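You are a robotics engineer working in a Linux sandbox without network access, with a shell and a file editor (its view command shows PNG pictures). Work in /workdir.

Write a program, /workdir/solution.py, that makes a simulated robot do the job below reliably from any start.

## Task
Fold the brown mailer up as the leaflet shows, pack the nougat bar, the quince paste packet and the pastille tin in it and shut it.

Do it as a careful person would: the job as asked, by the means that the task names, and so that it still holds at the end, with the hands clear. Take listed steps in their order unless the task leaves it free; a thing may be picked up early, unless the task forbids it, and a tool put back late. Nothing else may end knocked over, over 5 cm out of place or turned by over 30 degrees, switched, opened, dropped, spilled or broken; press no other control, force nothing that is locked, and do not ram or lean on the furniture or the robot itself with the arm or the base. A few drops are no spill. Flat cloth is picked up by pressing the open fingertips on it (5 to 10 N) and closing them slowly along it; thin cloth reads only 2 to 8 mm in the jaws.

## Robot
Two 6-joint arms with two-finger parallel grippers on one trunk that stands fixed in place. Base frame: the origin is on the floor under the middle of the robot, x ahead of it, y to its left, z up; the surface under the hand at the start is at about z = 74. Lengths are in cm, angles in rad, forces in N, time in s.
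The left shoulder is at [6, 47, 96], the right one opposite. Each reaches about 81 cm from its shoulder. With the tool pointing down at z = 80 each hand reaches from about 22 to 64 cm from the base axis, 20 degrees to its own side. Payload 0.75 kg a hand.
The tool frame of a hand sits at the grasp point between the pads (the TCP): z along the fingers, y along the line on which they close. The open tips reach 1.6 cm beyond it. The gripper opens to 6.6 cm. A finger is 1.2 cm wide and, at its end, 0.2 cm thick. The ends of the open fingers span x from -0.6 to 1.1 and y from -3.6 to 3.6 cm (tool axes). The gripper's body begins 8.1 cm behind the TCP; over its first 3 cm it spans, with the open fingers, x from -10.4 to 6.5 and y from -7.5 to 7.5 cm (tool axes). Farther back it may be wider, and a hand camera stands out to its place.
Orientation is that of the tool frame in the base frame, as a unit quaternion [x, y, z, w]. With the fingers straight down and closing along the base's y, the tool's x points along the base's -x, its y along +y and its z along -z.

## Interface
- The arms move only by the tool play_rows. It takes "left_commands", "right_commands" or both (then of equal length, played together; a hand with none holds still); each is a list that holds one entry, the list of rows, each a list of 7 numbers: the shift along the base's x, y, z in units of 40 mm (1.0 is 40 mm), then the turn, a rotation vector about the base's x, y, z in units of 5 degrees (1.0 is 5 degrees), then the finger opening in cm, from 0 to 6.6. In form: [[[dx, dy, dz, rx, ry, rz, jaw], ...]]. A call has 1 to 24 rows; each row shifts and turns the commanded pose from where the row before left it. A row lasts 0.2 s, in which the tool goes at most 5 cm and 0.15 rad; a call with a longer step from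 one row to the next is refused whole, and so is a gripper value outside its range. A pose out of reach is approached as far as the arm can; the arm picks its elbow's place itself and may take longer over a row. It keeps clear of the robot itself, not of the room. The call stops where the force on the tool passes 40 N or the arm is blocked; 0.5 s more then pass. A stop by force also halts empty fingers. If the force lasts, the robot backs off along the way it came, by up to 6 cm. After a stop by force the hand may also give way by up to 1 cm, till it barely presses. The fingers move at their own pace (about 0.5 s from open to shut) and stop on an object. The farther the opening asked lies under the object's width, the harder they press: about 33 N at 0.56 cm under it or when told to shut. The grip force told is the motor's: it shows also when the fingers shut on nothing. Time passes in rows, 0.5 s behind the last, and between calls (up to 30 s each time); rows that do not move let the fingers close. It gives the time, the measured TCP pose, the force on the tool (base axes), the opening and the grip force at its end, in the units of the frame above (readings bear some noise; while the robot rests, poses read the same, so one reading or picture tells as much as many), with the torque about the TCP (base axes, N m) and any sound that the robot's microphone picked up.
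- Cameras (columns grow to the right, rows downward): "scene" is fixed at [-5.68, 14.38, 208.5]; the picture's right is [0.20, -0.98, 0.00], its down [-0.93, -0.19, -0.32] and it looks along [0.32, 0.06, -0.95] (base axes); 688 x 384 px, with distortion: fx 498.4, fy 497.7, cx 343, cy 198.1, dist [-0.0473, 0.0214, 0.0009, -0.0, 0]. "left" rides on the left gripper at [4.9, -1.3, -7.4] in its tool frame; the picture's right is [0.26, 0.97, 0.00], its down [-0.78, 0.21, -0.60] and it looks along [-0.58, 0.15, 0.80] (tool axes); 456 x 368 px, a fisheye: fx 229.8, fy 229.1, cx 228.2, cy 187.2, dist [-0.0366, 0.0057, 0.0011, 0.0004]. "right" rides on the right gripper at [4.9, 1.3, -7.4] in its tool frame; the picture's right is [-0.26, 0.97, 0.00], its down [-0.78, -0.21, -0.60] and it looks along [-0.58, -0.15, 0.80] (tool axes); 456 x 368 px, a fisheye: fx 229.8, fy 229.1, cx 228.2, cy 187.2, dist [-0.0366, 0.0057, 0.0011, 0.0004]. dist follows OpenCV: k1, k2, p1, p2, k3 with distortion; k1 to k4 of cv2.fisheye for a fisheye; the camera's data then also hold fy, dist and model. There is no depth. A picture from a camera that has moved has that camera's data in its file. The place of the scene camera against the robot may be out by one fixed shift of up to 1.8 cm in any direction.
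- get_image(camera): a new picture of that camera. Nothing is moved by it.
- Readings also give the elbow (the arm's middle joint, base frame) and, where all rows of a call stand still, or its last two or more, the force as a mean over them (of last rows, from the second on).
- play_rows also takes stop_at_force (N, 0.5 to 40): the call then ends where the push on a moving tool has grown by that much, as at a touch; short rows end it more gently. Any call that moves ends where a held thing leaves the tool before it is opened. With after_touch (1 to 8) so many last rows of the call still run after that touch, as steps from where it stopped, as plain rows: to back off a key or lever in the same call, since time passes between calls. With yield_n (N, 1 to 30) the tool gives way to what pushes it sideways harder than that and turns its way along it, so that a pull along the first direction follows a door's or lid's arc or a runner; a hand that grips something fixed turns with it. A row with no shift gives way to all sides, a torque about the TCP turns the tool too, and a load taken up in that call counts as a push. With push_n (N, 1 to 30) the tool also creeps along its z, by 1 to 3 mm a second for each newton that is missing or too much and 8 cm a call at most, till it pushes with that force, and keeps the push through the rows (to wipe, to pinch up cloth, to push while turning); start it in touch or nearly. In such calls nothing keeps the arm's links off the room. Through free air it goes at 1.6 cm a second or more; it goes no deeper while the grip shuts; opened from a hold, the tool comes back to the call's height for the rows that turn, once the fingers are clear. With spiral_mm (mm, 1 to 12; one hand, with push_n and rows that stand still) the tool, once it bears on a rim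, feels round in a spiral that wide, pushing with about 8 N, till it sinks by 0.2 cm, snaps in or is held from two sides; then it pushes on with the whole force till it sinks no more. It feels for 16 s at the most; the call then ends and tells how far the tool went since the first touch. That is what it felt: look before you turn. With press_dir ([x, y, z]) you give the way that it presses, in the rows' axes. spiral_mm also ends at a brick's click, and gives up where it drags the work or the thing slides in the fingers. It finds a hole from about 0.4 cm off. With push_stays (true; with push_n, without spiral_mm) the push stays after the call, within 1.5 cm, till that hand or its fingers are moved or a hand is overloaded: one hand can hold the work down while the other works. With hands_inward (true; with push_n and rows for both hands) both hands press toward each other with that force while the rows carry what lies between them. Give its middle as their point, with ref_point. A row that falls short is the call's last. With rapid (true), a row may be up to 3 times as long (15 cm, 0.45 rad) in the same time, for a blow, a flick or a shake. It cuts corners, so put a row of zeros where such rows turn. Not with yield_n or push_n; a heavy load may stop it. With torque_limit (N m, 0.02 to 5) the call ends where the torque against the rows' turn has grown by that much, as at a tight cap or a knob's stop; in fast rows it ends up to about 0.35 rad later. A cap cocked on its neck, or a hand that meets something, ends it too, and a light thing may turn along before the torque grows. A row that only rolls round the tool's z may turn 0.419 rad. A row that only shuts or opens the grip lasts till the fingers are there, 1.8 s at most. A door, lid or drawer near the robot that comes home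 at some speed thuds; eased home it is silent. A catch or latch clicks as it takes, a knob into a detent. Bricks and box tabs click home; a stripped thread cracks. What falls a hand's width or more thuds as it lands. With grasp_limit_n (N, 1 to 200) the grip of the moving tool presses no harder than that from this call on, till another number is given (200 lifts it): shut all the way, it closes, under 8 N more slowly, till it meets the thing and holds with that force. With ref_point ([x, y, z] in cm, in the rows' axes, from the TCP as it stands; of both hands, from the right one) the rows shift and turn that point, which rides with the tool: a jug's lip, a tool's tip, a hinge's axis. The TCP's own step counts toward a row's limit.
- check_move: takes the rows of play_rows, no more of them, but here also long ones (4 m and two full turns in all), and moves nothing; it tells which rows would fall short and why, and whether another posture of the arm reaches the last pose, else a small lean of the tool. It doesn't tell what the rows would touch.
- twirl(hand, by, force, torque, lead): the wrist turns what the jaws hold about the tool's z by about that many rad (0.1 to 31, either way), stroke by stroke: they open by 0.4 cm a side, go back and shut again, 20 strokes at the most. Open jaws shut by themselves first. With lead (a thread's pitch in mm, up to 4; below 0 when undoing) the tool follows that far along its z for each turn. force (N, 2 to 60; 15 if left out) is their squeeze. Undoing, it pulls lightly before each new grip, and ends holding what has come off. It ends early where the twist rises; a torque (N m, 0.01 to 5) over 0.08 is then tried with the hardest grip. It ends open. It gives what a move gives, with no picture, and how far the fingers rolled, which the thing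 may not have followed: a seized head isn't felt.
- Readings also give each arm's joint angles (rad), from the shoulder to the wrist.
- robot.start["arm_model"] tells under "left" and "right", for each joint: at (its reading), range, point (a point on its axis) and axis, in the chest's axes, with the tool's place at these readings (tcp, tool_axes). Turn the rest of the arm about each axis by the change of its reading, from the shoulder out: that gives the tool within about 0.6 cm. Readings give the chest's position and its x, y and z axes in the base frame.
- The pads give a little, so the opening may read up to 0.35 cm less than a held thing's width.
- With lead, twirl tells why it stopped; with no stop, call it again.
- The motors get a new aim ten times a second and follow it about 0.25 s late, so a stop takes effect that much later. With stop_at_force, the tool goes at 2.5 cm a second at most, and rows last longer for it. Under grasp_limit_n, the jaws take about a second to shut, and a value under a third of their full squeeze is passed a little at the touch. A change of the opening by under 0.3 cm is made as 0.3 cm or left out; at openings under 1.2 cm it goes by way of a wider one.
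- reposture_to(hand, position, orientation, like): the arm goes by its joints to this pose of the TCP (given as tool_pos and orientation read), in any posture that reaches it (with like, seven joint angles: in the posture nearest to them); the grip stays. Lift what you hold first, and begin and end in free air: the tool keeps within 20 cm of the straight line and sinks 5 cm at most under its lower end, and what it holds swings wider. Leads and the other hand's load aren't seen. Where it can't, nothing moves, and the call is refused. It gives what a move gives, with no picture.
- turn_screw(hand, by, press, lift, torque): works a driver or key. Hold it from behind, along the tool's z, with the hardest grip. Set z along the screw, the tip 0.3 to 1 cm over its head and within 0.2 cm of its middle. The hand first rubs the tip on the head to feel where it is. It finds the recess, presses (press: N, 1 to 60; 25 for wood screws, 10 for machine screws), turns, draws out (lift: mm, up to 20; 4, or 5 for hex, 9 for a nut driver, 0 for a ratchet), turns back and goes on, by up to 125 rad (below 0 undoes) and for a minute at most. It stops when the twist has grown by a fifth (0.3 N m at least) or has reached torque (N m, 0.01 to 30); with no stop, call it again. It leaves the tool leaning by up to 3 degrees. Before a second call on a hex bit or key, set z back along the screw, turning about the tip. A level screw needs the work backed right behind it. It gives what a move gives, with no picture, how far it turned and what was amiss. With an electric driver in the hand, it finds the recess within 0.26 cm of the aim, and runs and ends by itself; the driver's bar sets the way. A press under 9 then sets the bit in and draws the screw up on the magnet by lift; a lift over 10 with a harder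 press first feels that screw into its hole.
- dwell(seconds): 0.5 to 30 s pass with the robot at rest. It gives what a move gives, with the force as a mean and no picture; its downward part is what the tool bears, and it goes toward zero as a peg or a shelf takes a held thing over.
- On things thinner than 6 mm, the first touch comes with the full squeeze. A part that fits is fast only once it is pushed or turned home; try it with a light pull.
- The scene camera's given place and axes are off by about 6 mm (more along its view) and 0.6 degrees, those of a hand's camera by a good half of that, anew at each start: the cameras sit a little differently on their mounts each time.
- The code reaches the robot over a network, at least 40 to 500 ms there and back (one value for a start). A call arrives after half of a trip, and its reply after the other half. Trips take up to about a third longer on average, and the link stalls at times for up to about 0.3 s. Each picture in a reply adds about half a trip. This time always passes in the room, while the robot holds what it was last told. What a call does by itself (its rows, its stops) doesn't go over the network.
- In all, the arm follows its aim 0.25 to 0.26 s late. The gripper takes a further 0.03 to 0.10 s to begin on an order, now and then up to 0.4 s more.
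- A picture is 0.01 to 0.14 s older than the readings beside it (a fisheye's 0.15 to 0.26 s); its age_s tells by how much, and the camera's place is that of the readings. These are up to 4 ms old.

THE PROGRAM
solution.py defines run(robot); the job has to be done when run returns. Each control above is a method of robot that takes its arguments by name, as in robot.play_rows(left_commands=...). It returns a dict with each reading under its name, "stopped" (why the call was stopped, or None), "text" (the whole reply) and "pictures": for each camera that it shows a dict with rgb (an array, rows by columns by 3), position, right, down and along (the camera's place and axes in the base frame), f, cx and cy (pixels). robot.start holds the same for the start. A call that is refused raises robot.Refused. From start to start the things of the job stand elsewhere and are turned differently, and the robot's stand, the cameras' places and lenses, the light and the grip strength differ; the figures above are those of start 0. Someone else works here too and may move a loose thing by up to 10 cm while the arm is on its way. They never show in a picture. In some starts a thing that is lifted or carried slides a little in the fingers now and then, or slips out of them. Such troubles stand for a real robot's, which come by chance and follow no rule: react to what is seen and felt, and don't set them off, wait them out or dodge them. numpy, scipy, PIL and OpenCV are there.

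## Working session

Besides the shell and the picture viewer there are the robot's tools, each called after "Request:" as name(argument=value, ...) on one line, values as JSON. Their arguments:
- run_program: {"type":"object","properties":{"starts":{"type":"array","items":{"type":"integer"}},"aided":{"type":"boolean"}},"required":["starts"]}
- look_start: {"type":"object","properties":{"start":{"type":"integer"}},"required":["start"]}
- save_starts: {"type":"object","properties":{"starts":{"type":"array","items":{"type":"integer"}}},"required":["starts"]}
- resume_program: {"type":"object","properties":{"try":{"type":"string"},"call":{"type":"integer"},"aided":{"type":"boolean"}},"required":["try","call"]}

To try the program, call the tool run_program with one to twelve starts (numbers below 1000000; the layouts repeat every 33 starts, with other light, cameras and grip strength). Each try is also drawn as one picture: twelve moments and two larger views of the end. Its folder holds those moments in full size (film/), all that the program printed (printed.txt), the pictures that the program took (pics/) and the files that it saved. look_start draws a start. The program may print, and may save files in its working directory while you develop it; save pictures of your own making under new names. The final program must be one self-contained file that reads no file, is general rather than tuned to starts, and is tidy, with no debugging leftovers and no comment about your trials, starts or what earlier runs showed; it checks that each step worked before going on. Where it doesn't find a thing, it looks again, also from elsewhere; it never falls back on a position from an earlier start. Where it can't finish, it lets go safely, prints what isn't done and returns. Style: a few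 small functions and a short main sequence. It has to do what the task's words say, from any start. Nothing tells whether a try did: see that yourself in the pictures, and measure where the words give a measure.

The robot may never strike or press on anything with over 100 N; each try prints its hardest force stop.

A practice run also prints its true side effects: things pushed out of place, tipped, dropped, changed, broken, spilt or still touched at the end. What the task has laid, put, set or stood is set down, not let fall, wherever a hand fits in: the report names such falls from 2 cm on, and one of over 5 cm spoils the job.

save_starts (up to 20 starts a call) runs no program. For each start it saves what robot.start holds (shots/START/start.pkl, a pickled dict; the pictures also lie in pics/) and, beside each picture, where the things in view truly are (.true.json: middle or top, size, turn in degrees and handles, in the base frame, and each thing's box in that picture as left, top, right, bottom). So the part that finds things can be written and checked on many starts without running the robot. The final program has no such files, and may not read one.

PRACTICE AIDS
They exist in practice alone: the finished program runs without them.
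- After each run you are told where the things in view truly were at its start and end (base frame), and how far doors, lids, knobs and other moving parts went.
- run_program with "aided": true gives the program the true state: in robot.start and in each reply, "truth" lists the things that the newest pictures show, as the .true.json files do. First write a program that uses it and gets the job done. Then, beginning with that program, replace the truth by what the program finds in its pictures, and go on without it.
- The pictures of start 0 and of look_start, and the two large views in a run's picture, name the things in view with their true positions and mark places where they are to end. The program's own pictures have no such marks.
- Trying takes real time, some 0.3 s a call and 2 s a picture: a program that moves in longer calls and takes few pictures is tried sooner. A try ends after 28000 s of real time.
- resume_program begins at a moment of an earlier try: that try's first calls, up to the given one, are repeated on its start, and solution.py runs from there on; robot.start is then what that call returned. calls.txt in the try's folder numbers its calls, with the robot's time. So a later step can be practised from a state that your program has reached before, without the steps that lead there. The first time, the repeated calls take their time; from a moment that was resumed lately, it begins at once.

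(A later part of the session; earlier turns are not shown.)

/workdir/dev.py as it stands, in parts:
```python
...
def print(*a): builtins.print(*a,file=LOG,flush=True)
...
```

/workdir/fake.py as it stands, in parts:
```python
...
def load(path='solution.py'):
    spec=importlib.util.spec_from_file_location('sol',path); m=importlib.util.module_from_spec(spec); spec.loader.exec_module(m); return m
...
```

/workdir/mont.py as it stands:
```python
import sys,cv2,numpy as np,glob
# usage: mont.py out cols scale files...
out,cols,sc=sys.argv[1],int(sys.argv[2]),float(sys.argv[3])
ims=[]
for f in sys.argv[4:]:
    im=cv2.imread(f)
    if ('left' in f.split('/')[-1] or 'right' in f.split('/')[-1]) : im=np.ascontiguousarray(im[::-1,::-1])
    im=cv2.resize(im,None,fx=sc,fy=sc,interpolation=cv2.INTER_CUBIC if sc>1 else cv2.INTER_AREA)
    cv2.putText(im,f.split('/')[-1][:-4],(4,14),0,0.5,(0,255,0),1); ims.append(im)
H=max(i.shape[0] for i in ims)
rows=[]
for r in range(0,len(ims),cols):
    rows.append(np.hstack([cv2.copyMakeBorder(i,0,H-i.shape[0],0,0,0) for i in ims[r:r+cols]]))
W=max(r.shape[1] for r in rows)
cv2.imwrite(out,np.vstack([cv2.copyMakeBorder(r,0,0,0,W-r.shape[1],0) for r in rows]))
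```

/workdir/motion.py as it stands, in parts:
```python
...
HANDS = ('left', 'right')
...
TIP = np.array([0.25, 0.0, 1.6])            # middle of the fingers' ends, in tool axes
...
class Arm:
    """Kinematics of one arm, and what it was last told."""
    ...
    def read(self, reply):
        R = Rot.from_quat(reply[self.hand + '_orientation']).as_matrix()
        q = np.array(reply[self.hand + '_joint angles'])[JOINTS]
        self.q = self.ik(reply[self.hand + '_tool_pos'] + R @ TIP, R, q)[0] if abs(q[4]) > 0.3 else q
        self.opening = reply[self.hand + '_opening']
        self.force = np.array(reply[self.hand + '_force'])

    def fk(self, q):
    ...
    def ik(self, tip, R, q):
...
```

Request:
run_program(starts=[6,26,15], aided=true)

```text
start 6: the program ran to its end; ended at 138 s after 83 calls; force stops 0; side effects: treat box is still touched; picture: runs/011_start6/film.png
truly, at the start (base frame, cm): brown mailer middle [34.0, 12.4, 74.1], turned -94.0 degrees; nougat bar middle [26.1, 46.5, 74.8], turned 12.0 degrees; brown mailer inside top [34.4, 12.4, 74.3], turned -94.0 degrees; quince paste packet middle [24.4, -17.4, 74.8], turned -137.0 degrees; pastille tin middle [40.6, 44.3, 74.8], turned 46.0 degrees; brown mailer right outer wall middle [33.2, -0.1, 74.1], turned to -0.0 degrees (shut 90.0, open 0.0); brown mailer right front ear middle [24.5, 1.5, 74.1], turned to -0.0 degrees (shut 90.0, open 0.0); brown mailer right wall top middle [33.0, -3.7, 74.1], turned to 0.0 degrees (shut 90.0, open 0.0); brown mailer right inner wall middle [32.7, -7.2, 74.1], turned to 0.0 degrees (shut 90.0, open 0.0); brown mailer front wall middle [25.1, 13.0, 74.1], turned to 0.0 degrees (shut 90.0, open 0.0); brown mailer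 right back ear middle [42.0, 0.4, 74.1], turned to 0.0 degrees (shut 90.0, open 0.0); brown mailer back wall middle [42.9, 11.9, 74.1], turned to -0.0 degrees (shut 90.0, open 0.0); brown mailer left inner wall middle [35.3, 32.1, 74.1], turned to 0.0 degrees (shut 90.0, open 0.0); brown mailer right lid wing middle [51.0, 0.7, 74.1], turned to 0.0 degrees (shut 90.0, open 0.0); brown mailer left front ear middle [26.0, 24.5, 74.1], turned to -0.0 degrees (shut 90.0, open 0.0); brown mailer left outer wall middle [34.8, 25.0, 74.1], turned to -0.0 degrees (shut 90.0, open 0.0)
truly, at the end (base frame, cm): brown mailer middle [42.7, 4.5, 74.1], turned -82.0 degrees; nougat bar middle [26.1, 46.5, 74.8], turned 12.0 degrees; brown mailer inside top [43.1, 4.6, 74.3], turned -82.0 degrees; quince paste packet middle [24.4, -17.4, 74.8], turned -137.0 degrees; pastille tin middle [40.6, 44.3, 74.8], turned 46.0 degrees; brown mailer left outer wall middle [41.0, 17.0, 74.2], turned to 0.0 degrees (shut 90.0, open 0.0); brown mailer left back ear middle [49.8, 17.1, 74.2], turned to 0.0 degrees (shut 90.0, open 0.0); brown mailer left wall top middle [40.5, 20.6, 74.2], turned to 0.0 degrees (shut 90.0, open 0.0); brown mailer back wall middle [51.6, 5.8, 74.1], turned to 0.0 degrees (shut 90.0, open 0.0); brown mailer left front ear middle [32.5, 14.7, 74.2], turned to 0.0 degrees (shut 90.0, open 0.0); brown mailer left inner wall middle [40.0, 24.1, 74.2], turned to 0.0 degrees (shut 90.0, open 0.0); brown mailer right outer wall middle [44.5, -7.9, 74.2], turned to -0.0 degrees (shut 90.0, open 0.0); brown mailer right wall top middle [44.9, -11.5, 74.2], turned to -0.0 degrees (shut 90.0, open 0.0); brown mailer front wall middle [33.9, 3.3, 74.2], turned to 0.1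 degrees (shut 90.0, open 0.0); brown mailer right front ear middle [35.6, -8.0, 74.2], turned to 0.0 degrees (shut 90.0, open 0.0); brown mailer left lid wing middle [58.8, 17.5, 74.2], turned to 0.0 degrees (shut 90.0, open 0.0)
truly, parts that move: brown mailer right outer wall turns from 90 (shut) to 0 (open) degrees: -0 at the start, -0 to -0 on the way, -0 at the end; brown mailer right front ear turns from 90 (shut) to 0 (open) degrees: -0 at the start, -0 to -0 on the way, 0 at the end; brown mailer right wall top turns from 90 (shut) to 0 (open) degrees: 0 at the start, 0 to 0 on the way, -0 at the end; brown mailer right inner wall turns from 90 (shut) to 0 (open) degrees: 0 at the start, 0 to 0 on the way, 0 at the end; brown mailer front wall turns from 90 (shut) to 0 (open) degrees: 0 at the start, 0 to 0.1 on the way, 0.1 at the end; brown mailer right back ear turns from 90 (shut) to 0 (open) degrees: 0 at the start, 0 to 0 on the way, 0 at the end; brown mailer back wall turns from 90 (shut) to 0 (open) degrees: -0 at the start, -0 to -0 on the way, 0 at the end; brown mailer left inner wall turns from 90 (shut) to 0 (open) degrees: 0 at the start, 0 to 0 on the way, 0 at the end

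start 26: the program ran to its end; ended at 107 s after 84 calls; force stops 0; side effects: treat box left inner is still touched; picture: runs/011_start26/film.png
truly, at the start (base frame, cm): brown mailer middle [35.4, 8.8, 74.1], turned -106.0 degrees; nougat bar middle [24.3, 36.8, 74.8], turned -24.0 degrees; brown mailer inside top [35.8, 8.7, 74.3], turned -106.0 degrees; quince paste packet middle [24.2, -23.4, 74.8], turned -14.0 degrees; pastille tin middle [45.0, 44.9, 74.8], turned -174.0 degrees; brown mailer right outer wall middle [31.8, -3.3, 74.1], turned to -0.0 degrees (shut 90.0, open 0.0); brown mailer right back ear middle [40.6, -4.7, 74.1], turned to 0.0 degrees (shut 90.0, open 0.0); brown mailer right wall top middle [30.8, -6.7, 74.1], turned to 0.0 degrees (shut 90.0, open 0.0); brown mailer right inner wall middle [29.8, -10.1, 74.1], turned to 0.0 degrees (shut 90.0, open 0.0); brown mailer left inner wall middle [41.0, 27.7, 74.1], turned to 0.0 degrees (shut 90.0, open 0.0); brown mailer right front ear middle [23.7, 0.2, 74.1], turned to -0.0 degrees (shut 90.0, open 0.0); brown mailer back wall middle [43.9, 6.3, 74.1], turned to -0.0 degrees (shut 90.0, open 0.0); brown mailer right lid wing middle [49.3, -6.4, 74.1], turned to 0.0 degrees (shut 90.0, open 0.0); brown mailer left wall top middle [40.0, 24.3, 74.1], turned to 0.0 degrees (shut 90.0, open 0.0); brown mailer left front ear middle [30.2, 22.3, 74.1], turned to -0.0 degrees (shut 90.0, open 0.0); brown mailer left outer wall middle [38.9, 20.9, 74.1], turned to -0.0 degrees (shut 90.0, open 0.0)
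truly, at the end (base frame, cm): brown mailer middle [39.2, 4.0, 74.2], turned -99.0 degrees; nougat bar middle [24.3, 36.8, 74.8], turned -24.0 degrees; brown mailer inside top [39.6, 3.9, 74.3], turned -99.0 degrees; quince paste packet middle [24.2, -23.4, 74.8], turned -14.0 degrees; pastille tin middle [45.0, 44.9, 74.8], turned -174.0 degrees; brown mailer left front ear middle [32.4, 16.7, 74.2], turned to 0.0 degrees (shut 90.0, open 0.0); brown mailer left outer wall middle [41.2, 16.4, 74.2], turned to -0.0 degrees (shut 90.0, open 0.0); brown mailer left wall top middle [41.8, 20.0, 74.1], turned to -0.1 degrees (shut 90.0, open 0.0); brown mailer left inner wall middle [42.4, 23.5, 74.1], turned to 0.1 degrees (shut 90.0, open 0.0); brown mailer front wall middle [30.5, 5.4, 74.2], turned to 0.0 degrees (shut 90.0, open 0.0); brown mailer right back ear middle [46.1, -8.7, 74.2], turned to 0.0 degrees (shut 90.0, open 0.0); brown mailer left back ear middle [49.7, 14.0, 74.2], turned to 0.0 degrees (shut 90.0, open 0.0); brown mailer right lid wing middle [55.0, -9.3, 74.4], turned to 5.5 degrees (shut 90.0, open 0.0); brown mailer right wall top middle [36.7, -12.0, 74.2], turned to 0.0 degrees (shut 90.0, open 0.0); brown mailer right inner wall middle [36.1, -15.5, 74.2], turned to -0.0 degrees (shut 90.0, open 0.0); brown mailer right outer wall middle [37.2, -8.4, 74.2], turned to -0.0 degrees (shut 90.0, open 0.0)
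truly, parts that move: brown mailer right outer wall turns from 90 (shut) to 0 (open) degrees: -0 at the start, -0 to -0 on the way, -0 at the end; brown mailer right back ear turns from 90 (shut) to 0 (open) degrees: 0 at the start, 0 to 0 on the way, 0 at the end; brown mailer right wall top turns from 90 (shut) to 0 (open) degrees: 0 at the start, 0 to 0 on the way, 0 at the end; brown mailer right inner wall turns from 90 (shut) to 0 (open) degrees: 0 at the start, 0 to 0 on the way, -0 at the end; brown mailer left inner wall turns from 90 (shut) to 0 (open) degrees: 0 at the start, 0 to 0.1 on the way, 0.1 at the end; brown mailer right front ear turns from 90 (shut) to 0 (open) degrees: -0 at the start, -0 to -0 on the way, 0 at the end; brown mailer back wall turns from 90 (shut) to 0 (open) degrees: -0 at the start, -0 to -0 on the way, -0 at the end; brown mailer right lid wing turns from 90 (shut) to 0 (open) degrees: 0 at the start, 0 to 6.4 on the way, 5.5 at the end

start 15: the program ran to its end; ended at 76 s after 47 calls; force stops 0; side effects: none; picture: runs/011_start15/film.png
truly, at the start (base frame, cm): brown mailer middle [24.4, 22.3, 74.1], turned -77.0 degrees; nougat bar middle [31.3, 44.1, 74.8], turned -113.0 degrees; brown mailer inside top [24.8, 22.3, 74.3], turned -77.0 degrees; quince paste packet middle [24.7, -19.1, 74.8], turned -62.0 degrees; pastille tin middle [45.0, 39.9, 74.8], turned -48.0 degrees; brown mailer right inner wall middle [28.8, 3.0, 74.1], turned to 0.0 degrees (shut 90.0, open 0.0); brown mailer right wall top middle [28.0, 6.5, 74.1], turned to 0.0 degrees (shut 90.0, open 0.0); brown mailer right outer wall middle [27.2, 10.0, 74.1], turned to -0.0 degrees (shut 90.0, open 0.0); brown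 mailer left back ear middle [30.4, 35.4, 74.1], turned to 0.0 degrees (shut 90.0, open 0.0); brown mailer left wall top middle [20.8, 38.0, 74.1], turned to 0.0 degrees (shut 90.0, open 0.0); brown mailer left outer wall middle [21.6, 34.5, 74.1], turned to -0.0 degrees (shut 90.0, open 0.0); brown mailer left inner wall middle [20.0, 41.5, 74.1], turned to 0.0 degrees (shut 90.0, open 0.0); brown mailer right front ear middle [18.4, 9.1, 74.1], turned to -0.0 degrees (shut 90.0, open 0.0); brown mailer right back ear middle [35.5, 13.0, 74.1], turned to 0.0 degrees (shut 90.0, open 0.0); brown mailer left lid wing middle [39.2, 36.5, 74.1], turned to 0.0 degrees (shut 90.0, open 0.0); brown mailer back wall middle [33.1, 24.3, 74.1], turned to -0.0 degrees (shut 90.0, open 0.0)
truly, at the end (base frame, cm): brown mailer middle [23.7, 24.5, 74.2], turned -80.0 degrees; nougat bar middle [31.3, 45.9, 74.8], turned -115.0 degrees; brown mailer inside top [24.1, 24.6, 74.3], turned -80.0 degrees; quince paste packet middle [24.7, -19.1, 74.8], turned -62.0 degrees; pastille tin middle [45.3, 40.6, 74.8], turned -53.0 degrees; brown mailer left outer wall middle [21.5, 36.9, 74.2], turned to 0.0 degrees (shut 90.0, open 0.0); brown mailer right outer wall middle [26.0, 12.1, 74.2], turned to 0.0 degrees (shut 90.0, open 0.0); brown mailer front wall middle [15.0, 23.0, 74.1], turned to -0.0 degrees (shut 90.0, open 0.0); brown mailer back wall middle [32.5, 26.1, 74.1], turned to 0.0 degrees (shut 90.0, open 0.0); brown mailer right front ear middle [17.1, 11.6, 74.2], turned to 0.0 degrees (shut 90.0, open 0.0); brown mailer left back ear middle [30.3, 37.4, 74.2], turned to 0.1 degrees (shut 90.0, open 0.0); brown mailer left front ear middle [13.1, 34.3, 74.2], turned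 to 0.0 degrees (shut 90.0, open 0.0); brown mailer left wall top middle [20.9, 40.4, 74.2], turned to 0.0 degrees (shut 90.0, open 0.0); brown mailer right wall top middle [26.6, 8.6, 74.2], turned to -0.0 degrees (shut 90.0, open 0.0); brown mailer right back ear middle [34.4, 14.7, 74.2], turned to 0.0 degrees (shut 90.0, open 0.0); brown mailer right inner wall middle [27.2, 5.1, 74.2], turned to -0.0 degrees (shut 90.0, open 0.0)
truly, parts that move: brown mailer right inner wall turns from 90 (shut) to 0 (open) degrees: 0 at the start, 0 to 0 on the way, -0 at the end; brown mailer right wall top turns from 90 (shut) to 0 (open) degrees: 0 at the start, 0 to 0 on the way, -0 at the end; brown mailer right outer wall turns from 90 (shut) to 0 (open) degrees: -0 at the start, -0 to -0 on the way, 0 at the end; brown mailer left back ear turns from 90 (shut) to 0 (open) degrees: 0 at the start, 0 to 0.1 on the way, 0.1 at the end; brown mailer left wall top turns from 90 (shut) to 0 (open) degrees: 0 at the start, 0 to 0 on the way, 0 at the end; brown mailer left outer wall turns from 90 (shut) to 0 (open) degrees: -0 at the start, -0 to -0 on the way, 0 at the end; brown mailer left inner wall turns from 90 (shut) to 0 (open) degrees: 0 at the start, 0 to 0 on the way, 0 at the end; brown mailer right front ear turns from 90 (shut) to 0 (open) degrees: -0 at the start, -0 to -0 on the way, 0 at the end
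```

```bash
cd /workdir; for i in 6 26 15; do echo == $i; head -22 runs/011_start$i/log.txt | cut -c1-220; done
```

```text
== 6
drag box [40.2, 5.6, 74.2] -85 t0 
drag box [41.1, 4.9, 74.2] -85 t0 
0 28 every row is in reach
0 25 every row is in reach
0 22 every row is in reach
0 20 right hand would fall short: row 1 (row 1: the arm would meet the robot's body; short by 1.4 cm and 0.07 rad; no clear posture reaches the last pose from here; 
10 28 every row is in reach
10 25 right hand would fall short: row 1 (row 1: the arm would meet the robot's body; short by 1.6 cm and 0.07 rad; no clear posture reaches the last pose from here; 
10 22 right hand would fall short: row 1 (row 1: the arm would meet the robot's body; short by 1.7 cm and 0.07 rad; no clear posture reaches the last pose from here; 
10 20 right hand would fall short: row 1 (row 1: the arm would meet the robot's body; short by 3.8 cm and 0.175 rad; no clear posture reaches the last pose from here;
20 28 right hand would fall short: row 1 (row 1: the arm would meet the robot's body; short by 1.7 cm and 0.087 rad; no clear posture reaches the last pose from here;
20 25 right hand would fall short: row 1 (row 1: the arm would meet the robot's body; short by 4.4 cm and 0.209 rad; no clear posture reaches the last pose from here;
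20 22 right hand would fall short: row 1 (row 1: the arm would meet the robot's body; short by 4.6 cm and 0.209 rad; no clear posture reaches the last pose from here;
20 20 right hand would fall short: row 1 (row 1: the arm would meet the robot's body; short by 5.5 cm and 0.244 rad; no clear posture reaches the last pose from here)
scoop z 0.12 lag 1.01 r p [  2.1 -10.9   0.7] e [-0.7 -1.   0.3] F [ 15. -14.  10.] box [41.9, 4.8, 74.2] -85 t0 
a r p [  2.2 -10.5   2. ] e [ 0.1 -0.  -0.7] F [ 2. -1. -7.] box [42.6, 4.6, 74.1] -82 t0 
b r p [ 2.1 -7.4  5.9] e [-0.1  0.1 -0.2] F [ 16. -11.   1.] box [42.6, 4.6, 74.2] -82 t0 
off r p [ 2.2 -8.9  9.4] e [ 0.1  0.1 -1.1] F [-3.  3. -6.] box [42.6, 4.5, 74.2] -82 t0 
to 90 r p [ 6.1 -5.7  4.4] e [ 0.3  0.5 -0.3] F [ 10. -10.   1.] box [42.7, 4.6, 74.1] -82 t0 
rest r p [ 6.  -9.3  2.2] e [ 0.2  0.3 -0.4] F [-3.  3.  2.] box [42.7, 4.6, 74.1] -82 t0 
to 105 r p [ 6.2 -4.4  4.2] e [ 0.4  0.6 -0.4] F [11. -9.  3.] box [42.7, 4.6, 74.1] -82 t0 
rest r p [ 6.1 -8.4  2.8] e [ 0.3  0.3 -0.6] F [-10.  10.  -5.] box [42.7, 4.6, 74.1] -82 t0 
== 26
drag box [31.9, 8.0, 74.2] -102 t0 
drag box [32.0, 7.7, 74.2] -102 t0 
scoop z 0.45 lag 0.87 r p [11.9 18.7  1. ] e [0.9 0.8 0.3] F [ 22. -10.  12.] box [32.6, 7.3, 74.2] -101 t0 
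a r p [11.8 18.7  1.6] e [ 1.   0.6 -1.2] F [ 5.  1. -7.] box [32.6, 7.5, 74.2] -102 t0 Rw=6
b r p [ 8.6 18.   5.6] e [ 0.2  0.1 -0.1] F [11. -8.  2.] box [32.6, 7.4, 74.2] -101 t0 Rw=6
off r p [10.1 18.1  9. ] e [ 0.2  0.1 -0.8] F [-12.   9.  -5.] box [32.5, 7.4, 74.2] -101 t0 Rw=6
drag box [37.7, 4.7, 74.2] -100 t0 Rw=6?
drag box [38.9, 4.4, 74.2] -99 t0 Rw=6?
under r p [11.9 18.2  1. ] e [ 0.2 -0.1 -0.2] F [  7. -11.   6.] box [39.2, 4.1, 74.2] -99 t0 Rw=6
0 r p [10.  18.4  2.3] e [-0.   0.1 -0.2] F [  8. -10.   5.] box [39.2, 4.1, 74.2] -99 t0 Rw=6
to 8 r p [ 9.6 17.7  2.8] e [ 0.  -0.2 -1. ] F [-8.  9. -8.] box [39.2, 4.0, 74.2] -99 t0 Rw=6
to 15 r p [ 9.2 17.2  4. ] e [ 0.  -0.3 -0.9] F [-8. 11. -8.] box [39.2, 4.0, 74.2] -99 t0 Rw=6
to 28 r p [ 7.8 16.2  6. ] e [-0.2 -0.3 -0.7] F [-7. 10. -8.] box [39.2, 4.0, 74.2] -99 t0 Rw=6
to 40 r p [ 6.6 15.1  7.9] e [-0.3 -0.4 -0.3] F [-2.  3.  2.] box [39.2, 4.0, 74.2] -99 t0 Rw=6
to 70 r p [6.4 8.7 8.4] e [-0.3 -0.3  0. ] F [ 7. -9.  6.] box [39.2, 4.0, 74.2] -99 t0 Rw=6
to 92 r p [6.6 5.3 5.8] e [-0.  -0.4 -0.7] F [-7.  9. -9.] box [39.2, 4.0, 74.2] -99 t0 Rw=6
to 110 r p [6.7 3.7 4.9] e [ 0.1 -0.4 -0.6] F [-6.  9. -8.] box [39.2, 4.0, 74.2] -99 t0 Rw=6?
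to 122 r p [6.7 2.7 4.7] e [ 0.1 -0.2 -0.4] F [-6.  9. -8.] box [39.2, 4.0, 74.2] -99 t0 Rw=6?
to 132 r p [6.6 2.  4.4] e [-0.1 -0.1 -0.3] F [-6.  8. -8.] box [39.2, 4.0, 74.2] -99 t0 Rw=6?
back r p [6.5 8.2 8.2] e [-0.1 -0.4 -0. ] F [ 5. -9.  6.] box [39.2, 4.0, 74.2] -99 t0 Rw=6
out r p [15.6 10.4  9.8] e [-0.1 -0.3 -0.4] F [-6.  9. -9.] box [39.2, 4.0, 74.2] -99 t0 Rw=6
time 107.3
== 15
STOP ["row 4 (row 4: the arm would meet the robot's body; short by 0.6 cm and 0.0 rad)"]
STOP ["row 1 (row 1: the arm would meet the robot's body; short by 0.8 cm and 0.0 rad)"]
STOP ["row 1 (row 1: the arm would meet the robot's body; short by 0.9 cm and 0.0 rad)"]
STOP ["row 1 (row 1: the arm would meet the robot's body; short by 0.9 cm and 0.0 rad)"]
drag box [24.4, 22.3, 74.1] -77 t0 
STOP ["row 4 (row 4: the arm would meet the robot's body; short by 0.6 cm and 0.0 rad)"]
STOP ["row 1 (row 1: the arm would meet the robot's body; short by 0.3 cm and 0.0 rad)"]
STOP ["row 1 (row 1: the arm would meet the robot's body; short by 0.4 cm and 0.0 rad)"]
STOP ["row 1 (row 1: the arm would meet the robot's body; short by 0.4 cm and 0.0 rad)"]
drag box [24.4, 22.3, 74.1] -77 t0 
STOP ["row 4 (row 4: the arm would meet the robot's body; short by 0.5 cm and 0.0 rad)"]
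STOP ["row 1 (row 1: the arm would meet the robot's body; short by 0.9 cm and 0.017 rad)"]
STOP ["row 1 (row 1: the arm would meet the robot's body; short by 0.9 cm and 0.017 rad)"]
STOP ["row 1 (row 1: the arm would meet the robot's body; short by 1.3 cm and 0.017 rad)"]
scoop z 0.10 lag -0.06 r p [22.   1.5  0.7] e [-0.1  0.1  0.3] F [12. -8.  7.] box [23.7, 24.4, 74.2] -80 t0 
a r p [22.1  1.2  2.1] e [ 0.1 -0.2 -0.7] F [ 2. -2. -7.] box [23.7, 24.5, 74.2] -80 t0 
b r p [19.   1.1  5.8] e [ 0.  -0.  -0.2] F [ 15. -10.   1.] box [23.7, 24.5, 74.2] -80 t0 
off r p [20.5  1.4  9.8] e [ 0.   0.2 -0.7] F [-13.  10.  -5.] box [23.7, 24.5, 74.2] -80 t0 
5,50 r p [18.7 -0.1  3.9] e [-0.2 -0.  -0.3] F [12. -9.  2.] box [23.7, 24.5, 74.2] -80 t0 
25,55 r p [16.  -0.2  7.3] e [-0.6 -0.2  0. ] F [ 8. -5. -3.] box [23.7, 24.5, 74.2] -80 t0 
50,55 r p [13.6 -1.1  8.6] e [-0.5 -0.3 -0.5] F [ 15. -10.   1.] box [23.7, 24.5, 74.2] -80 t0 
75,55 r p [10.9 -1.2  8.4] e [-0.6 -0.5 -0.5] F [ 18. -11.  -0.] box [23.7, 24.5, 74.2] -80 t0 
```

```bash
cd /workdir && tail -30 runs/007_start0/solution.py | cut -c1-220; cat runs/007_start0/printed.txt | cut -c1-200 | tail -32; cat runs/008_start0/log.txt runs/008_start3/log.txt 2>/dev/null| cut -c1-180 | grep -v "^TEXT" | head -60
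```

```text
        c,B=b.box(); return c+B@[u,v,z]
    RL=frame(U*0.25-Z,-U)
    b.go(right=(W(27,0,12),frame(-Z,-U),0))
    b.go(left=(W(-5,0,12),RL,0),right=(W(27,0,8),))
    b.img('scene')
    b.go(left=(W(-5,0,1),))
    rep=b.go(left=(),hold=4,push_n=15,press_dir=[0,0,-1],push_stays=True); print(extra(rep)); b.show('hold','left')
    for tilt,jaw,pre in ((30,0,0.6),(50,0,0.6),(55,0,1.2),(55,5,1.0),(20,0,1.2)):
        print('=== tilt',tilt,jaw,pre)
        RR=frame(-U*np.tan(np.radians(tilt))-Z,-U)
        off=RR[:,1]*jaw/2*np.sign(RR[2,1])
        b.go(right=(W(25,0,4)+off,RR,jaw),hold=2); settle(b,'right',W(24.5,0,1)+off)
        b.img('right')
        rep=b.go(right=(),hold=4,push_n=1.5,press_dir=[0,0,-1]); print(extra(rep)); b.show('touch','right')
        p=b.pose('right')[0]
        for k in range(4):
            rep=b.by('right',-U*(1.6+pre)/4,step=0.3,push_n=1.5,press_dir=[0,0,-1]); b.show('in','right')
        print(extra(rep))
        b.img('right')
        for k in range(7):
            b.by('right',Z*0.7-U*0.15*(1+k/3),step=0.35); b.show('up','right')
        b.img('right')
        if max(abs(b.truth['brown mailer right '+n]['now']) for n in('inner wall','outer wall','wall top'))>5: break
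    b.img('scene')
    for k in range(10):
        b.by('right',Z*0.6-U*1.2,step=0.6); b.show('fold','right')
    b.img('right')
    for k in range(4):
        b.by('right',U*3,step=0.6); b.show('back','right')
    b.img('right'); b.take(robot.dwell(seconds=10)); b.show('dwell','right')
over l p [-5.5 -0.9  0.7] e [-0.5  0.1 -0.3] F [2. 0. 5.] box [30.6, 9.8, 74.1] -79 t0 
hold l p [-5.  -1.   0.3] e [0.4 0.3 0.8] F [-11.  -4.  17.] box [30.9, 9.4, 74.1] -79 t0 
over r p [23.7 -0.   1.4] e [-0.  -0.1 -0. ] F [ 2. -7.  6.] box [30.9, 9.3, 74.1] -79 t0 
touch r p [23.5 -0.1  0.6] e [-0.1 -0.   0.1] F [ 0. -5.  3.] box [31.0, 9.2, 74.1] -79 t0 
in r p [22.6  0.6  0.6] e [1.1 0.7 0.1] F [18. -7. 11.] box [31.0, 9.2, 74.1] -79 t0 
up r p [22.5  0.8  0.6] e [ 1.1  0.8 -0.4] F [15. -1. -6.] box [31.0, 9.2, 74.1] -79 t0 
up r p [22.5  0.5  1.4] e [ 1.1  0.6 -0.3] F [12.  8. -8.] box [31.0, 9.3, 74.1] -79 t0 Rt=3 Ri=3
up r p [22.3  0.5  2.5] e [ 1.1  0.6 -0.2] F [10.  8. -5.] box [31.0, 9.3, 74.1] -79 t0 Rt=7 Ri=8
under r p [21.9  0.7  3.6] e [1.1 0.9 0. ] F [16. -4. -0.] box [31.0, 10.0, 74.1] -79 t0 Rt=12 Ri=14
fold 60 r p [19.3 -0.2  4.5] e [-0.2  0.   0. ] F [ 2. -1. -6.] box [31.0, 10.0, 74.1] -79 t0 Ro=4 Rt=2 Ri=5
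  rel r p [21.4 -0.3  2.4] e [-0.1 -0.1  0.1] F [-1.  2.  3.] box [31.0, 10.0, 74.1] -79 t0 Ro=4 Rt=2 Ri=5
fold 90 r p [17.  -0.1  5.1] e [-0.   0.1 -0. ] F [ 4. -6.  4.] box [31.0, 10.0, 74.1] -79 t0 Ro=4 Rt=2 Ri=5
  rel r p [21.4 -0.3  2.4] e [-0.  -0.1  0.1] F [-1.  2.  3.] box [31.0, 10.0, 74.1] -79 t0 Ro=4 Rt=2 Ri=5
fold 120 r p [14.5 -0.2  4.5] e [-0.2  0.   0. ] F [ 5. -8.  4.] box [31.0, 10.0, 74.1] -79 t0 Ro=4 Rt=2 Ri=5
  rel r p [20.  -0.3  4.1] e [-0.1 -0.1  0.1] F [-1.  1.  3.] box [31.0, 10.0, 74.1] -79 t0 Ro=4 Rt=2 Ri=5
fold 150 r p [12.7 -0.3  2.7] e [-0.1 -0.1 -0. ] F [ 5. -7.  5.] box [31.0, 9.9, 74.1] -79 t0 Ro=4 Rt=2 Ri=5
  rel r p [17.7 -0.3  4.9] e [-0.1 -0.1 -0.1] F [-5.  8. -8.] box [31.0, 9.9, 74.1] -79 t0 Ro=4 Rt=2 Ri=5
fold 175 r p [12.2 -0.3  0.9] e [-0.  -0.1  0.2] F [ 10. -10.  10.] box [31.0, 9.9, 74.1] -79 t0 Ro=4 Rt=2 Ri=5
  rel r p [15.6 -0.3  4.7] e [-0.2 -0.1 -0.3] F [-6.  8. -6.] box [31.0, 9.9, 74.1] -79 t0 Ro=4 Rt=2 Ri=5
time 57.2
over l p [-5.2 -1.2  0.9] e [-0.2 -0.2 -0.1] F [3. 1. 5.] box [27.5, 10.9, 74.1] -89 t0 
hold l p [-4.9 -0.7  0.4] e [0.2 0.2 0.8] F [-6. -1. 25.] box [27.5, 10.8, 74.1] -89 t0 
over r p [14.9 19.   1.1] e [ 0.  -0.  -0.2] F [ 7. -8.  5.] box [27.5, 10.8, 74.1] -89 t0 
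touch r p [14.8 19.1  0.7] e [-0.1  0.1 -0.1] F [ 3. -4.  3.] box [27.5, 10.8, 74.1] -89 t0 
in r p [13.3 19.3  0.7] e [ 0.5  0.4 -0.1] F [ 10. -10.   6.] box [27.6, 10.8, 74.1] -89 t0 
up r p [13.2 19.3  0.7] e [ 0.5  0.4 -0.7] F [ 4. -1. -4.] box [27.6, 10.8, 74.1] -89 t0 
up r p [13.  18.4  1.2] e [ 0.2 -0.3 -0.8] F [-5.  8. -8.] box [27.6, 10.7, 74.1] -88 t0 
up r p [12.7 18.8  2.7] e [-0.   0.1 -0.3] F [-5.  6. -7.] box [27.6, 10.7, 74.1] -88 t0 
fold 20 r p [12.3 17.5  3.8] e [ 0.1 -0.  -0.7] F [-8. 12. -6.] box [27.7, 10.7, 74.1] -88 t0 
fold 35 r p [11.2 15.5  6.5] e [ 0.1  0.  -0.7] F [-8. 11. -7.] box [27.7, 10.7, 74.1] -88 t0 
fold 50 r p [10.1 13.1  8.7] e [ 0.   0.1 -0.5] F [-6. 10. -7.] box [27.7, 10.7, 74.1] -88 t0 
fold 70 r p [ 9.   9.2 10. ] e [-0.1  0.1 -0.3] F [-8. 10. -6.] box [27.7, 10.7, 74.1] -88 t0 
fold 90 r p [7.9 5.4 9.8] e [-0.1  0.1 -0.2] F [-8.  8. -6.] box [27.7, 10.7, 74.1] -88 t0 
fold 105 r p [7.7 2.9 9.6] e [-0.2  0.2 -0.1] F [-8.  8. -6.] box [27.7, 10.7, 74.1] -88 t0 
rel 80 r p [ 7.9  7.3 10.1] e [-0.2  0.2  0.2] F [ 7. -7.  2.] box [27.7, 10.7, 74.1] -88 t0 
rel 55 r p [ 8.2 11.3  8.3] e [0.1 0.2 0.1] F [ 7. -9.  3.] box [27.7, 10.7, 74.1] -88 t0 
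rel 30 r p [ 8.2 14.2  5. ] e [0.  0.2 0. ] F [ 7. -9.  4.] box [27.7, 10.7, 74.1] -88 t0 
end r p [ 8.2 14.2  5. ] e [0.  0.2 0. ] F [ 7. -9.  4.] box [27.7, 10.7, 74.1] -88 t0 
time 42.2
```

```bash
cd /workdir && ls runs/011_start26/pics runs/011_start6/pics | grep png | tr '\n' ' '; python mont.py tmp/a.png 3 1 $(ls runs/011_start26/pics/0[1-9]*_left.png runs/011_start26/pics/0[1-9]*_right.png | head -6)
```

```text
000_left.png 000_right.png 000_scene.png 030_left.png 031_scene.png 075_left.png 079_right.png 086_left.png 087_scene.png 092_left.png 093_scene.png 096_left.png 097_scene.png 100_left.png 000_left.png 000_right.png 000_scene.png 043_left.png 044_scene.png 084_right.png 085_left.png 102_right.png 103_left.png 
```

View /workdir/tmp/a.png

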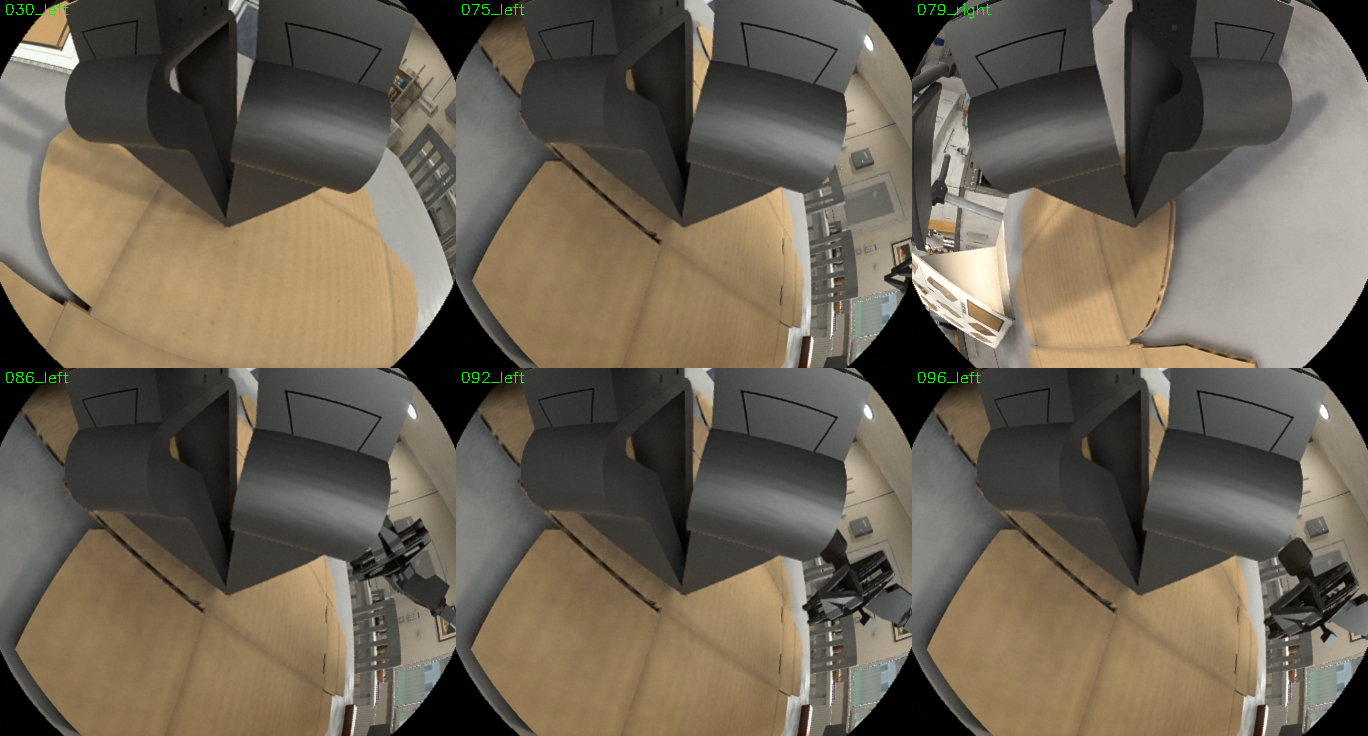

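```bash
cd /workdir && ls -la runs/007_start0/; cut -c1-200 runs/007_start0/printed.txt | tail -60; cat runs/007_start0/log.txt 2>/dev/null | tail -50 | cut -c1-200
```

```text
total 1304
drwxr-xr-x  4 agent agent    4096 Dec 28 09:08 .
drwxr-xr-x 14 agent agent    4096 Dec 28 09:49 ..
-rw-r--r--  1 agent agent    1162 Jan  1  1970 calls.txt
drwxr-xr-x  2 agent agent    4096 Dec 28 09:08 film
-rw-r--r--  1 agent agent 1297833 Jan  1  1970 film.png
-rw-r--r--  1 agent agent    5031 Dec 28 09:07 log.txt
drwxr-xr-x  2 agent agent    4096 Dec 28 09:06 pics
-rw-r--r--  1 agent agent       0 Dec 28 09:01 printed.txt
-rw-r--r--  1 agent agent    5900 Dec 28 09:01 solution.py
[]
hold l p [-5.09  0.04  0.29] err [ 0.34  0.16 -0.71] [-0.6 -1.1  0.3] F [-7.2 -2.6 28.8] box [30.8, 9.4, 74.1] -79.0 t0 
=== tilt 30 0 0.6
[]
touch r p [24.45  0.07  0.63] err [ 0.1  -0.29  0.56] [ 1.   0.5 -0.2] F [ 2.4 -4.5  4.4] box [30.8, 9.4, 74.1] -79.0 t0 
in r p [24.01 -0.09  0.39] err [ 0.2  -0.45  0.32] [0.9 0.5 0. ] F [ 3.7 -6.9  4.8] box [30.8, 9.4, 74.1] -79.0 t0 
in r p [23.51 -0.06  0.22] err [ 0.26 -0.41  0.15] [0.9 0.5 0. ] F [ 4.  -7.2  4.9] box [30.8, 9.4, 74.1] -79.0 t0 
in r p [23.05  0.07  0.13] err [ 0.34 -0.28  0.06] [ 1.   0.5 -0.1] F [ 8.3 -8.3  7.9] box [30.8, 9.4, 74.1] -79.0 t0 
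in r p [23.05  0.3   0.13] err [ 0.9  -0.05  0.06] [ 0.7  0.5 -0.6] F [14.4 -9.9  9.4] box [30.8, 9.4, 74.1] -79.0 t0 
[]
up r p [22.99  0.28  0.12] err [ 1.    0.03 -0.65] [ 0.5  0.5 -1.2] F [10.5 -3.2  2.1] box [30.9, 9.4, 74.1] -79.0 t0 
up r p [22.98  0.04  0.12] err [ 1.2  -0.21 -1.35] [-0.2  1.1 -1.1] F [ 9.1 -3.8 -2.2] box [30.9, 9.4, 74.1] -79.0 t0 
up r p [22.97 -0.21  0.17] err [ 1.44 -0.47 -2.  ] [-0.7  1.6 -0.9] F [ 7.4  0.6 -7.3] box [30.9, 9.4, 74.1] -79.0 t0 
up r p [21.73 -0.57  1.19] err [ 0.49 -0.83 -1.67] [-0.3  1.8 -0.4] F [ 0.9 -1.5 -7.3] box [30.9, 9.4, 74.1] -79.0 t0 
up r p [21.41 -0.49  1.91] err [ 0.52 -0.75 -1.65] [-0.3  1.8 -0.4] F [ 0.5 -1.6 -8. ] box [30.9, 9.4, 74.1] -79.0 t0 
up r p [21.02 -0.55  2.48] err [ 0.53 -0.8  -1.78] [-0.3  1.8 -0.5] F [ 0.7 -1.  -7.2] box [30.9, 9.4, 74.1] -79.0 t0 
up r p [20.54 -0.5   3.23] err [ 0.5  -0.76 -1.73] [-0.3  1.8 -0.5] F [ 0.7 -1.3 -5.9] box [30.9, 9.4, 74.1] -79.0 t0 
=== tilt 50 0 0.6
[]
touch r p [24.46 -0.01  0.53] err [-0.03 -0.41 -0.43] [ 0.9  0.5 -0.3] F [ 3.2 -6.5  5.8] box [30.9, 9.4, 74.1] -79.0 t0 
in r p [23.93  0.01  0.44] err [-0.02 -0.39 -0.53] [ 1.   0.5 -0.2] F [ 3.3 -6.4  5.5] box [30.9, 9.4, 74.1] -79.0 t0 
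in r p [23.51  0.19  0.29] err [ 0.12 -0.2  -0.68] [ 1.   0.6 -0.6] F [ 6.  -8.8 11. ] box [30.9, 9.4, 74.1] -79.0 t0 
in r p [23.04  0.2   0.24] err [ 0.19 -0.19 -0.72] [ 0.9  0.6 -0.6] F [ 6.2 -7.6  9.7] box [30.9, 9.4, 74.1] -79.0 t0 
in r p [22.99  0.23  0.23] err [ 0.7  -0.16 -0.73] [ 0.9  0.6 -0.7] F [ 13.8 -10.6  10.7] box [30.9, 9.4, 74.1] -79.0 t0 
[]
up r p [22.98  0.26  0.24] err [ 0.83 -0.13 -1.42] [ 0.7  1.2 -1.1] F [10.5 -3.4  2.8] box [30.9, 9.4, 74.1] -79.0 t0 
up r p [22.98  0.26  0.25] err [ 1.04 -0.14 -2.11] [-0.1  1.6 -1.7] F [ 8.4  1.3 -5.9] box [30.9, 9.4, 74.1] -79.0 t0 
up r p [22.97  0.2   0.61] err [ 1.27 -0.19 -2.46] [-0.3  1.8 -1.6] F [11.4  5.6 -7.9] box [30.9, 9.4, 74.1] -79.0 t0 Rt=1.5 Ri=1.8
up r p [22.93  0.32  1.4 ] err [ 1.44 -0.05 -2.37] [-0.4  1.6 -1.5] F [12.7  5.3 -6.4] box [30.9, 9.5, 74.1] -79.0 t0 Rt=4.4 Ri=5.5
up r p [22.7   0.41  2.09] err [ 1.56  0.03 -2.38] [-0.4  1.6 -1.5] F [16.8  1.4 -4.2] box [30.9, 9.5, 74.1] -79.0 t0 Rt=7 Ri=9.1
up r p [22.32  0.5   3.16] err [ 1.48  0.14 -2.01] [-0.1  1.3 -1.6] F [16.8  0.9  0.6] box [30.9, 9.6, 74.1] -79.0 t0 Rt=11.3 Ri=15
up r p [21.57  0.49  4.28] err [ 1.18  0.14 -1.59] [ 0.4  1.3 -1.7] F [15.  -3.5  4.1] box [30.9, 9.6, 74.1] -79.0 t0 Rt=11.3 Ri=27.1
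fold r p [19.83  0.54  5.66] err [ 0.64  0.19 -0.8 ] [ 1.2  1.  -1.1] F [11.3 -4.3 10. ] box [30.9, 9.6, 74.1] -79.0 t0 Rt=1.9 Ri=57.7
fold r p [18.26  0.51  6.31] err [ 0.27  0.16 -0.76] [ 1.4  0.8 -1.1] F [ 7.5 -1.7  7. ] box [30.9, 9.6, 74.1] -79.0 t0 Rt=1.7 Ri=73.6
fold r p [16.86 -0.01  6.45] err [ 0.07 -0.36 -1.21] [ 0.7  0.9 -0.3] F [ 2.5 -4.1  0.1] box [30.9, 9.6, 74.1] -79.0 t0 Ri=36.2
fold r p [15.84 -0.1   6.75] err [ 0.25 -0.45 -1.52] [ 0.4  1.2 -0.3] F [ 3.7 -4.5 -0.9] box [30.9, 9.6, 74.1] -79.0 t0 Ri=36.2
fold r p [14.66 -0.14  7.18] err [ 0.27 -0.49 -1.69] [ 0.3  1.2 -0.3] F [ 3.  -3.7 -1.3] box [30.9, 9.6, 74.1] -79.0 t0 Ri=36.2
fold r p [13.46 -0.27  7.6 ] err [ 0.27 -0.63 -1.87] [ 0.2  1.5 -0.3] F [ 3.5 -3.6 -1.6] box [30.9, 9.6, 74.1] -79.0 t0 Ri=36.2
fold r p [12.34 -0.25  8.11] err [ 0.35 -0.6  -1.96] [ 0.   1.3 -0.3] F [ 3.5 -2.3 -2. ] box [30.9, 9.6, 74.1] -79.0 t0 Ri=36.2
fold r p [10.99 -0.22  8.84] err [ 0.2  -0.57 -1.83] [ 0.2  1.2 -0.3] F [ 2.9 -2.9 -2.1] box [30.9, 9.6, 74.1] -79.0 t0 Ri=36.2
fold r p [ 9.82 -0.2   9.5 ] err [ 0.23 -0.56 -1.76] [ 0.2  1.1 -0.3] F [ 4.1 -5.  -0.8] box [30.9, 9.6, 74.1] -79.0 t0 Ri=36.2
fold r p [ 8.65 -0.07 10.33] err [ 0.26 -0.43 -1.54] [ 0.3  1.  -0.3] F [ 4.2 -5.6  0.5] box [30.9, 9.6, 74.1] -79.0 t0 Ri=36.2
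back r p [11.48 -0.1   9.31] err [ 0.09 -0.46 -2.56] [-0.5  1.3 -0.4] F [-6.5  8.7 -6.3] box [30.9, 9.6, 74.1] -79.0 t0 Ri=36.2
back r p [14.37 -0.06  9.49] err [-0.02 -0.42 -2.38] [-0.2  1.3 -0.4] F [-5.8  9.5 -5.7] box [30.9, 9.6, 74.1] -79.0 t0 Ri=36.2
back r p [17.28 -0.07  9.74] err [-0.11 -0.43 -2.12] [-0.   1.5 -0.7] F [-5.4  9.2 -6.4] box [30.9, 9.6, 74.1] -79.0 t0 Ri=36.2
back r p [20.27 -0.16  9.8 ] err [-0.12 -0.51 -2.07] [ 0.2  1.6 -0.5] F [-4.   8.6 -5.8] box [30.9, 9.6, 74.1] -79.0 t0 Ri=36.2
dwell r p [20.26 -0.21  9.92] err [-0.03 -0.59 -1.95] [ 0.2  1.7 -0.5] F [-2.8  4.7 -5.6] box [30.9, 9.5, 74.1] -79.0 t0 Ri=36.2
```

```bash
cd /workdir && ls runs/00[3-6]*/ | tr '\n' ' '; cat fitfric.py | head -50; head -c 900 runs/011_start6/calls.txt
```

```text
runs/003_start0/: calls.txt film film.png pics printed.txt solution.py  runs/004_start0/: calls.txt film film.png pics printed.txt solution.py  runs/005_start0/: calls.txt film film.png log.txt pics printed.txt solution.py  runs/006_start0/: calls.txt data.pkl film film.png pics printed.txt solution.py import sys,pickle,numpy as np
from kin import *
np.set_printoptions(suppress=True,precision=1,linewidth=200)
D=pickle.load(open(sys.argv[1]+'/data.pkl','rb'))
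TIP=np.array([0.25,0,1.6]); idx=[0,1,3,4,5,6]
for h in ['left','right']:
    A=Arm(D[0]['rep']['arm_model'][h],np.array([0,0,96.]))
    E=[];Q=[];QC=[];G=[];C=[];tags=[]
    for d in D:
        if d['tag'] in('pic','big'): continue
        r=d['rep']; q=np.array(r[h+'_joint angles'])[idx]; p,R,J=A.fk(q)
        qc,_=A.ik(d['cmd'][h][0]-d['cmd'][h][1]@TIP,d['cmd'][h][1],q)
        E.append(qc-q);Q.append(q);QC.append(qc);G.append(J[2]); C.append(p+R@TIP-d['cmd'][h][0]); tags.append(d['tag'])
    E,Q,QC,G,C=map(np.array,(E,Q,QC,G,C)); dQ=np.diff(Q,axis=0); E=E[1:];G=G[1:]
    print(h,'cart err std',C.std(0)*10,'mean',C.mean(0)*10,'max',np.abs(C).max(0)*10)
    for j in range(6):
        m=np.abs(dQ[:,j])>0.012; s=np.sign(dQ[m,j])
        for Xm in (np.c_[s,s*0+1],np.c_[s,s*0+1,G[m,j]/50,s*G[m,j]/50]):
            w=np.linalg.lstsq(Xm,E[m,j]*1000,rcond=None)[0]; print(j,m.sum(),w,'res',np.std(E[m,j]*1000-Xm@w).round(1),end='   |  ')
        print()
    if h=='right':
        j=1; o=np.argsort(dQ[:,j]); print([(int(dQ[i,j]*1000),int(E[i,j]*1000),int(Q[i+1,j]*100),tags[i+1][0]) for i in o])
1 3.0 s play_rows
2 7.0 s play_rows
3 8.6 s play_rows
4 9.5 s play_rows
5 10.6 s play_rows
6 11.5 s play_rows
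7 15.2 s play_rows
8 16.5 s play_rows
9 17.8 s play_rows
10 18.6 s play_rows
11 20.3 s play_rows
12 21.2 s play_rows
13 22.1 s play_rows
14 23.0 s play_rows
15 24.2 s play_rows
16 25.5 s play_rows
17 26.8 s play_rows
18 28.1 s play_rows
19 28.3 s check_move
20 28.5 s check_move
21 28.6 s check_move
22 28.8 s check_move
23 29.0 s check_move
24 29.1 s check_move
25 29.3 s check_move
26 29.5 s check_move
27 29.6 s check_move
28 29.9 s check_move
29 30.1 s check_move
30 30.4 s check_move
31 34.5 s play_rows
32 36.2 s play_rows
33 37.1 s play_rows
34 38.2 s play_rows
35 39.3 s play_rows
36 40.2 s play_rows
37 40.4 s get_image
38 40.6 s get_image
39 45.0 s play_rows
40 46.7 s play_rows
41 47.8 s play_rows
42 48.7 s play_rows
43 49.6 s play_rows
44 51.4 s play_rows
45 54.0 s play_rows
4
```

```bash
cd /workdir && cat > fitk.py <<'E'
import sys,pickle,numpy as np
from motion import *
np.set_printoptions(suppress=True,precision=2,linewidth=200)
D=pickle.load(open(sys.argv[1]+'/data.pkl','rb'))
for h in HANDS:
    A=Arm(D[0]['rep'],h); E=[];T=[];Q=[]
    for d in D:
        if d['tag'] in('pic','big'): continue
        r=d['rep']; A.read(r); p,R,J=A.fk(A.q)
        qc,_=A.ik(d['cmd'][h][0],d['cmd'][h][1],A.q)
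        F=np.array(r[h+'_force']); M=np.array(r[h+'_torque'])+np.cross(-R@TIP/100,F)
        J=J.copy(); J[:3]/=100
        E.append(qc-A.q); T.append(J.T@np.r_[F,M]); Q.append(A.q)
    E,T,Q=map(np.array,(E,T,Q)); print(h,len(E))
    for j in range(6):
        Xm=np.c_[E[:,j],np.ones(len(E))]; w=np.linalg.lstsq(Xm,T[:,j],rcond=None)[0]
        print(j,'K,b',w,'res',np.std(T[:,j]-Xm@w).round(2),'tau pct',np.percentile(T[:,j],[3,20,50,80,97]),'e mrad',np.percentile(E[:,j]*1000,[3,20,50,80,97]).round())
E
python fitk.py runs/006_start0; python - <<'E'
import pickle
D=pickle.load(open('/workdir/runs/006_start0/data.pkl','rb')); print(D[5]['rep']['text'])
E
```

```text
left 59
0 K,b [-22.57  -0.05] res 0.46 tau pct [-0.77 -0.48 -0.04  0.38  0.91] e mrad [-12.  -6.  -0.   3.   7.]
1 K,b [-13.09   0.3 ] res 0.9 tau pct [-1.52 -0.23  0.4   1.06  2.23] e mrad [-22. -19.  -9.  11.  18.]
2 K,b [-236.93   -2.21] res 1.67 tau pct [-3.41 -3.01 -1.57  2.95  3.83] e mrad [-25. -16.  -5.   0.   4.]
3 K,b [ 3.33 -0.03] res 0.22 tau pct [-0.46 -0.21  0.03  0.19  0.3 ] e mrad [-5. -0.  9. 14. 17.]
4 K,b [51.77 -0.3 ] res 1.57 tau pct [-2.44 -1.88 -0.5   1.69  2.48] e mrad [-13.  -6.   0.   7.  16.]
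5 K,b [-0.35 -0.01] res 0.04 tau pct [-0.1  -0.04 -0.    0.03  0.06] e mrad [-19. -14.  -7.  -0.   5.]
right 59
0 K,b [33.43 -0.15] res 0.75 tau pct [-1.13 -0.6  -0.15  0.71  1.38] e mrad [-2.  2.  6.  9. 13.]
1 K,b [12.94  0.33] res 1.0 tau pct [-1.88 -0.48  0.5   1.21  1.84] e mrad [-29. -17.   7.  16.  30.]
2 K,b [-193.06   -0.01] res 2.59 tau pct [-4.18 -3.13 -1.53  3.76  4.4 ] e mrad [-19.  -8.   0.   9.  19.]
3 K,b [-2.05 -0.05] res 0.29 tau pct [-0.52 -0.3  -0.06  0.23  0.5 ] e mrad [-22. -18. -13.  -6.   2.]
4 K,b [63.18  0.67] res 2.29 tau pct [-3.44 -2.34 -1.12  2.67  3.07] e mrad [-27. -19. -12.  -7.   2.]
5 K,b [-1.29 -0.  ] res 0.04 tau pct [-0.08 -0.04 -0.01  0.03  0.08] e mrad [-14.  -3.   1.   8.  15.]Traceback (most recent call last):
  File "<stdin>", line 2, in <module>
KeyError: 'text'
```

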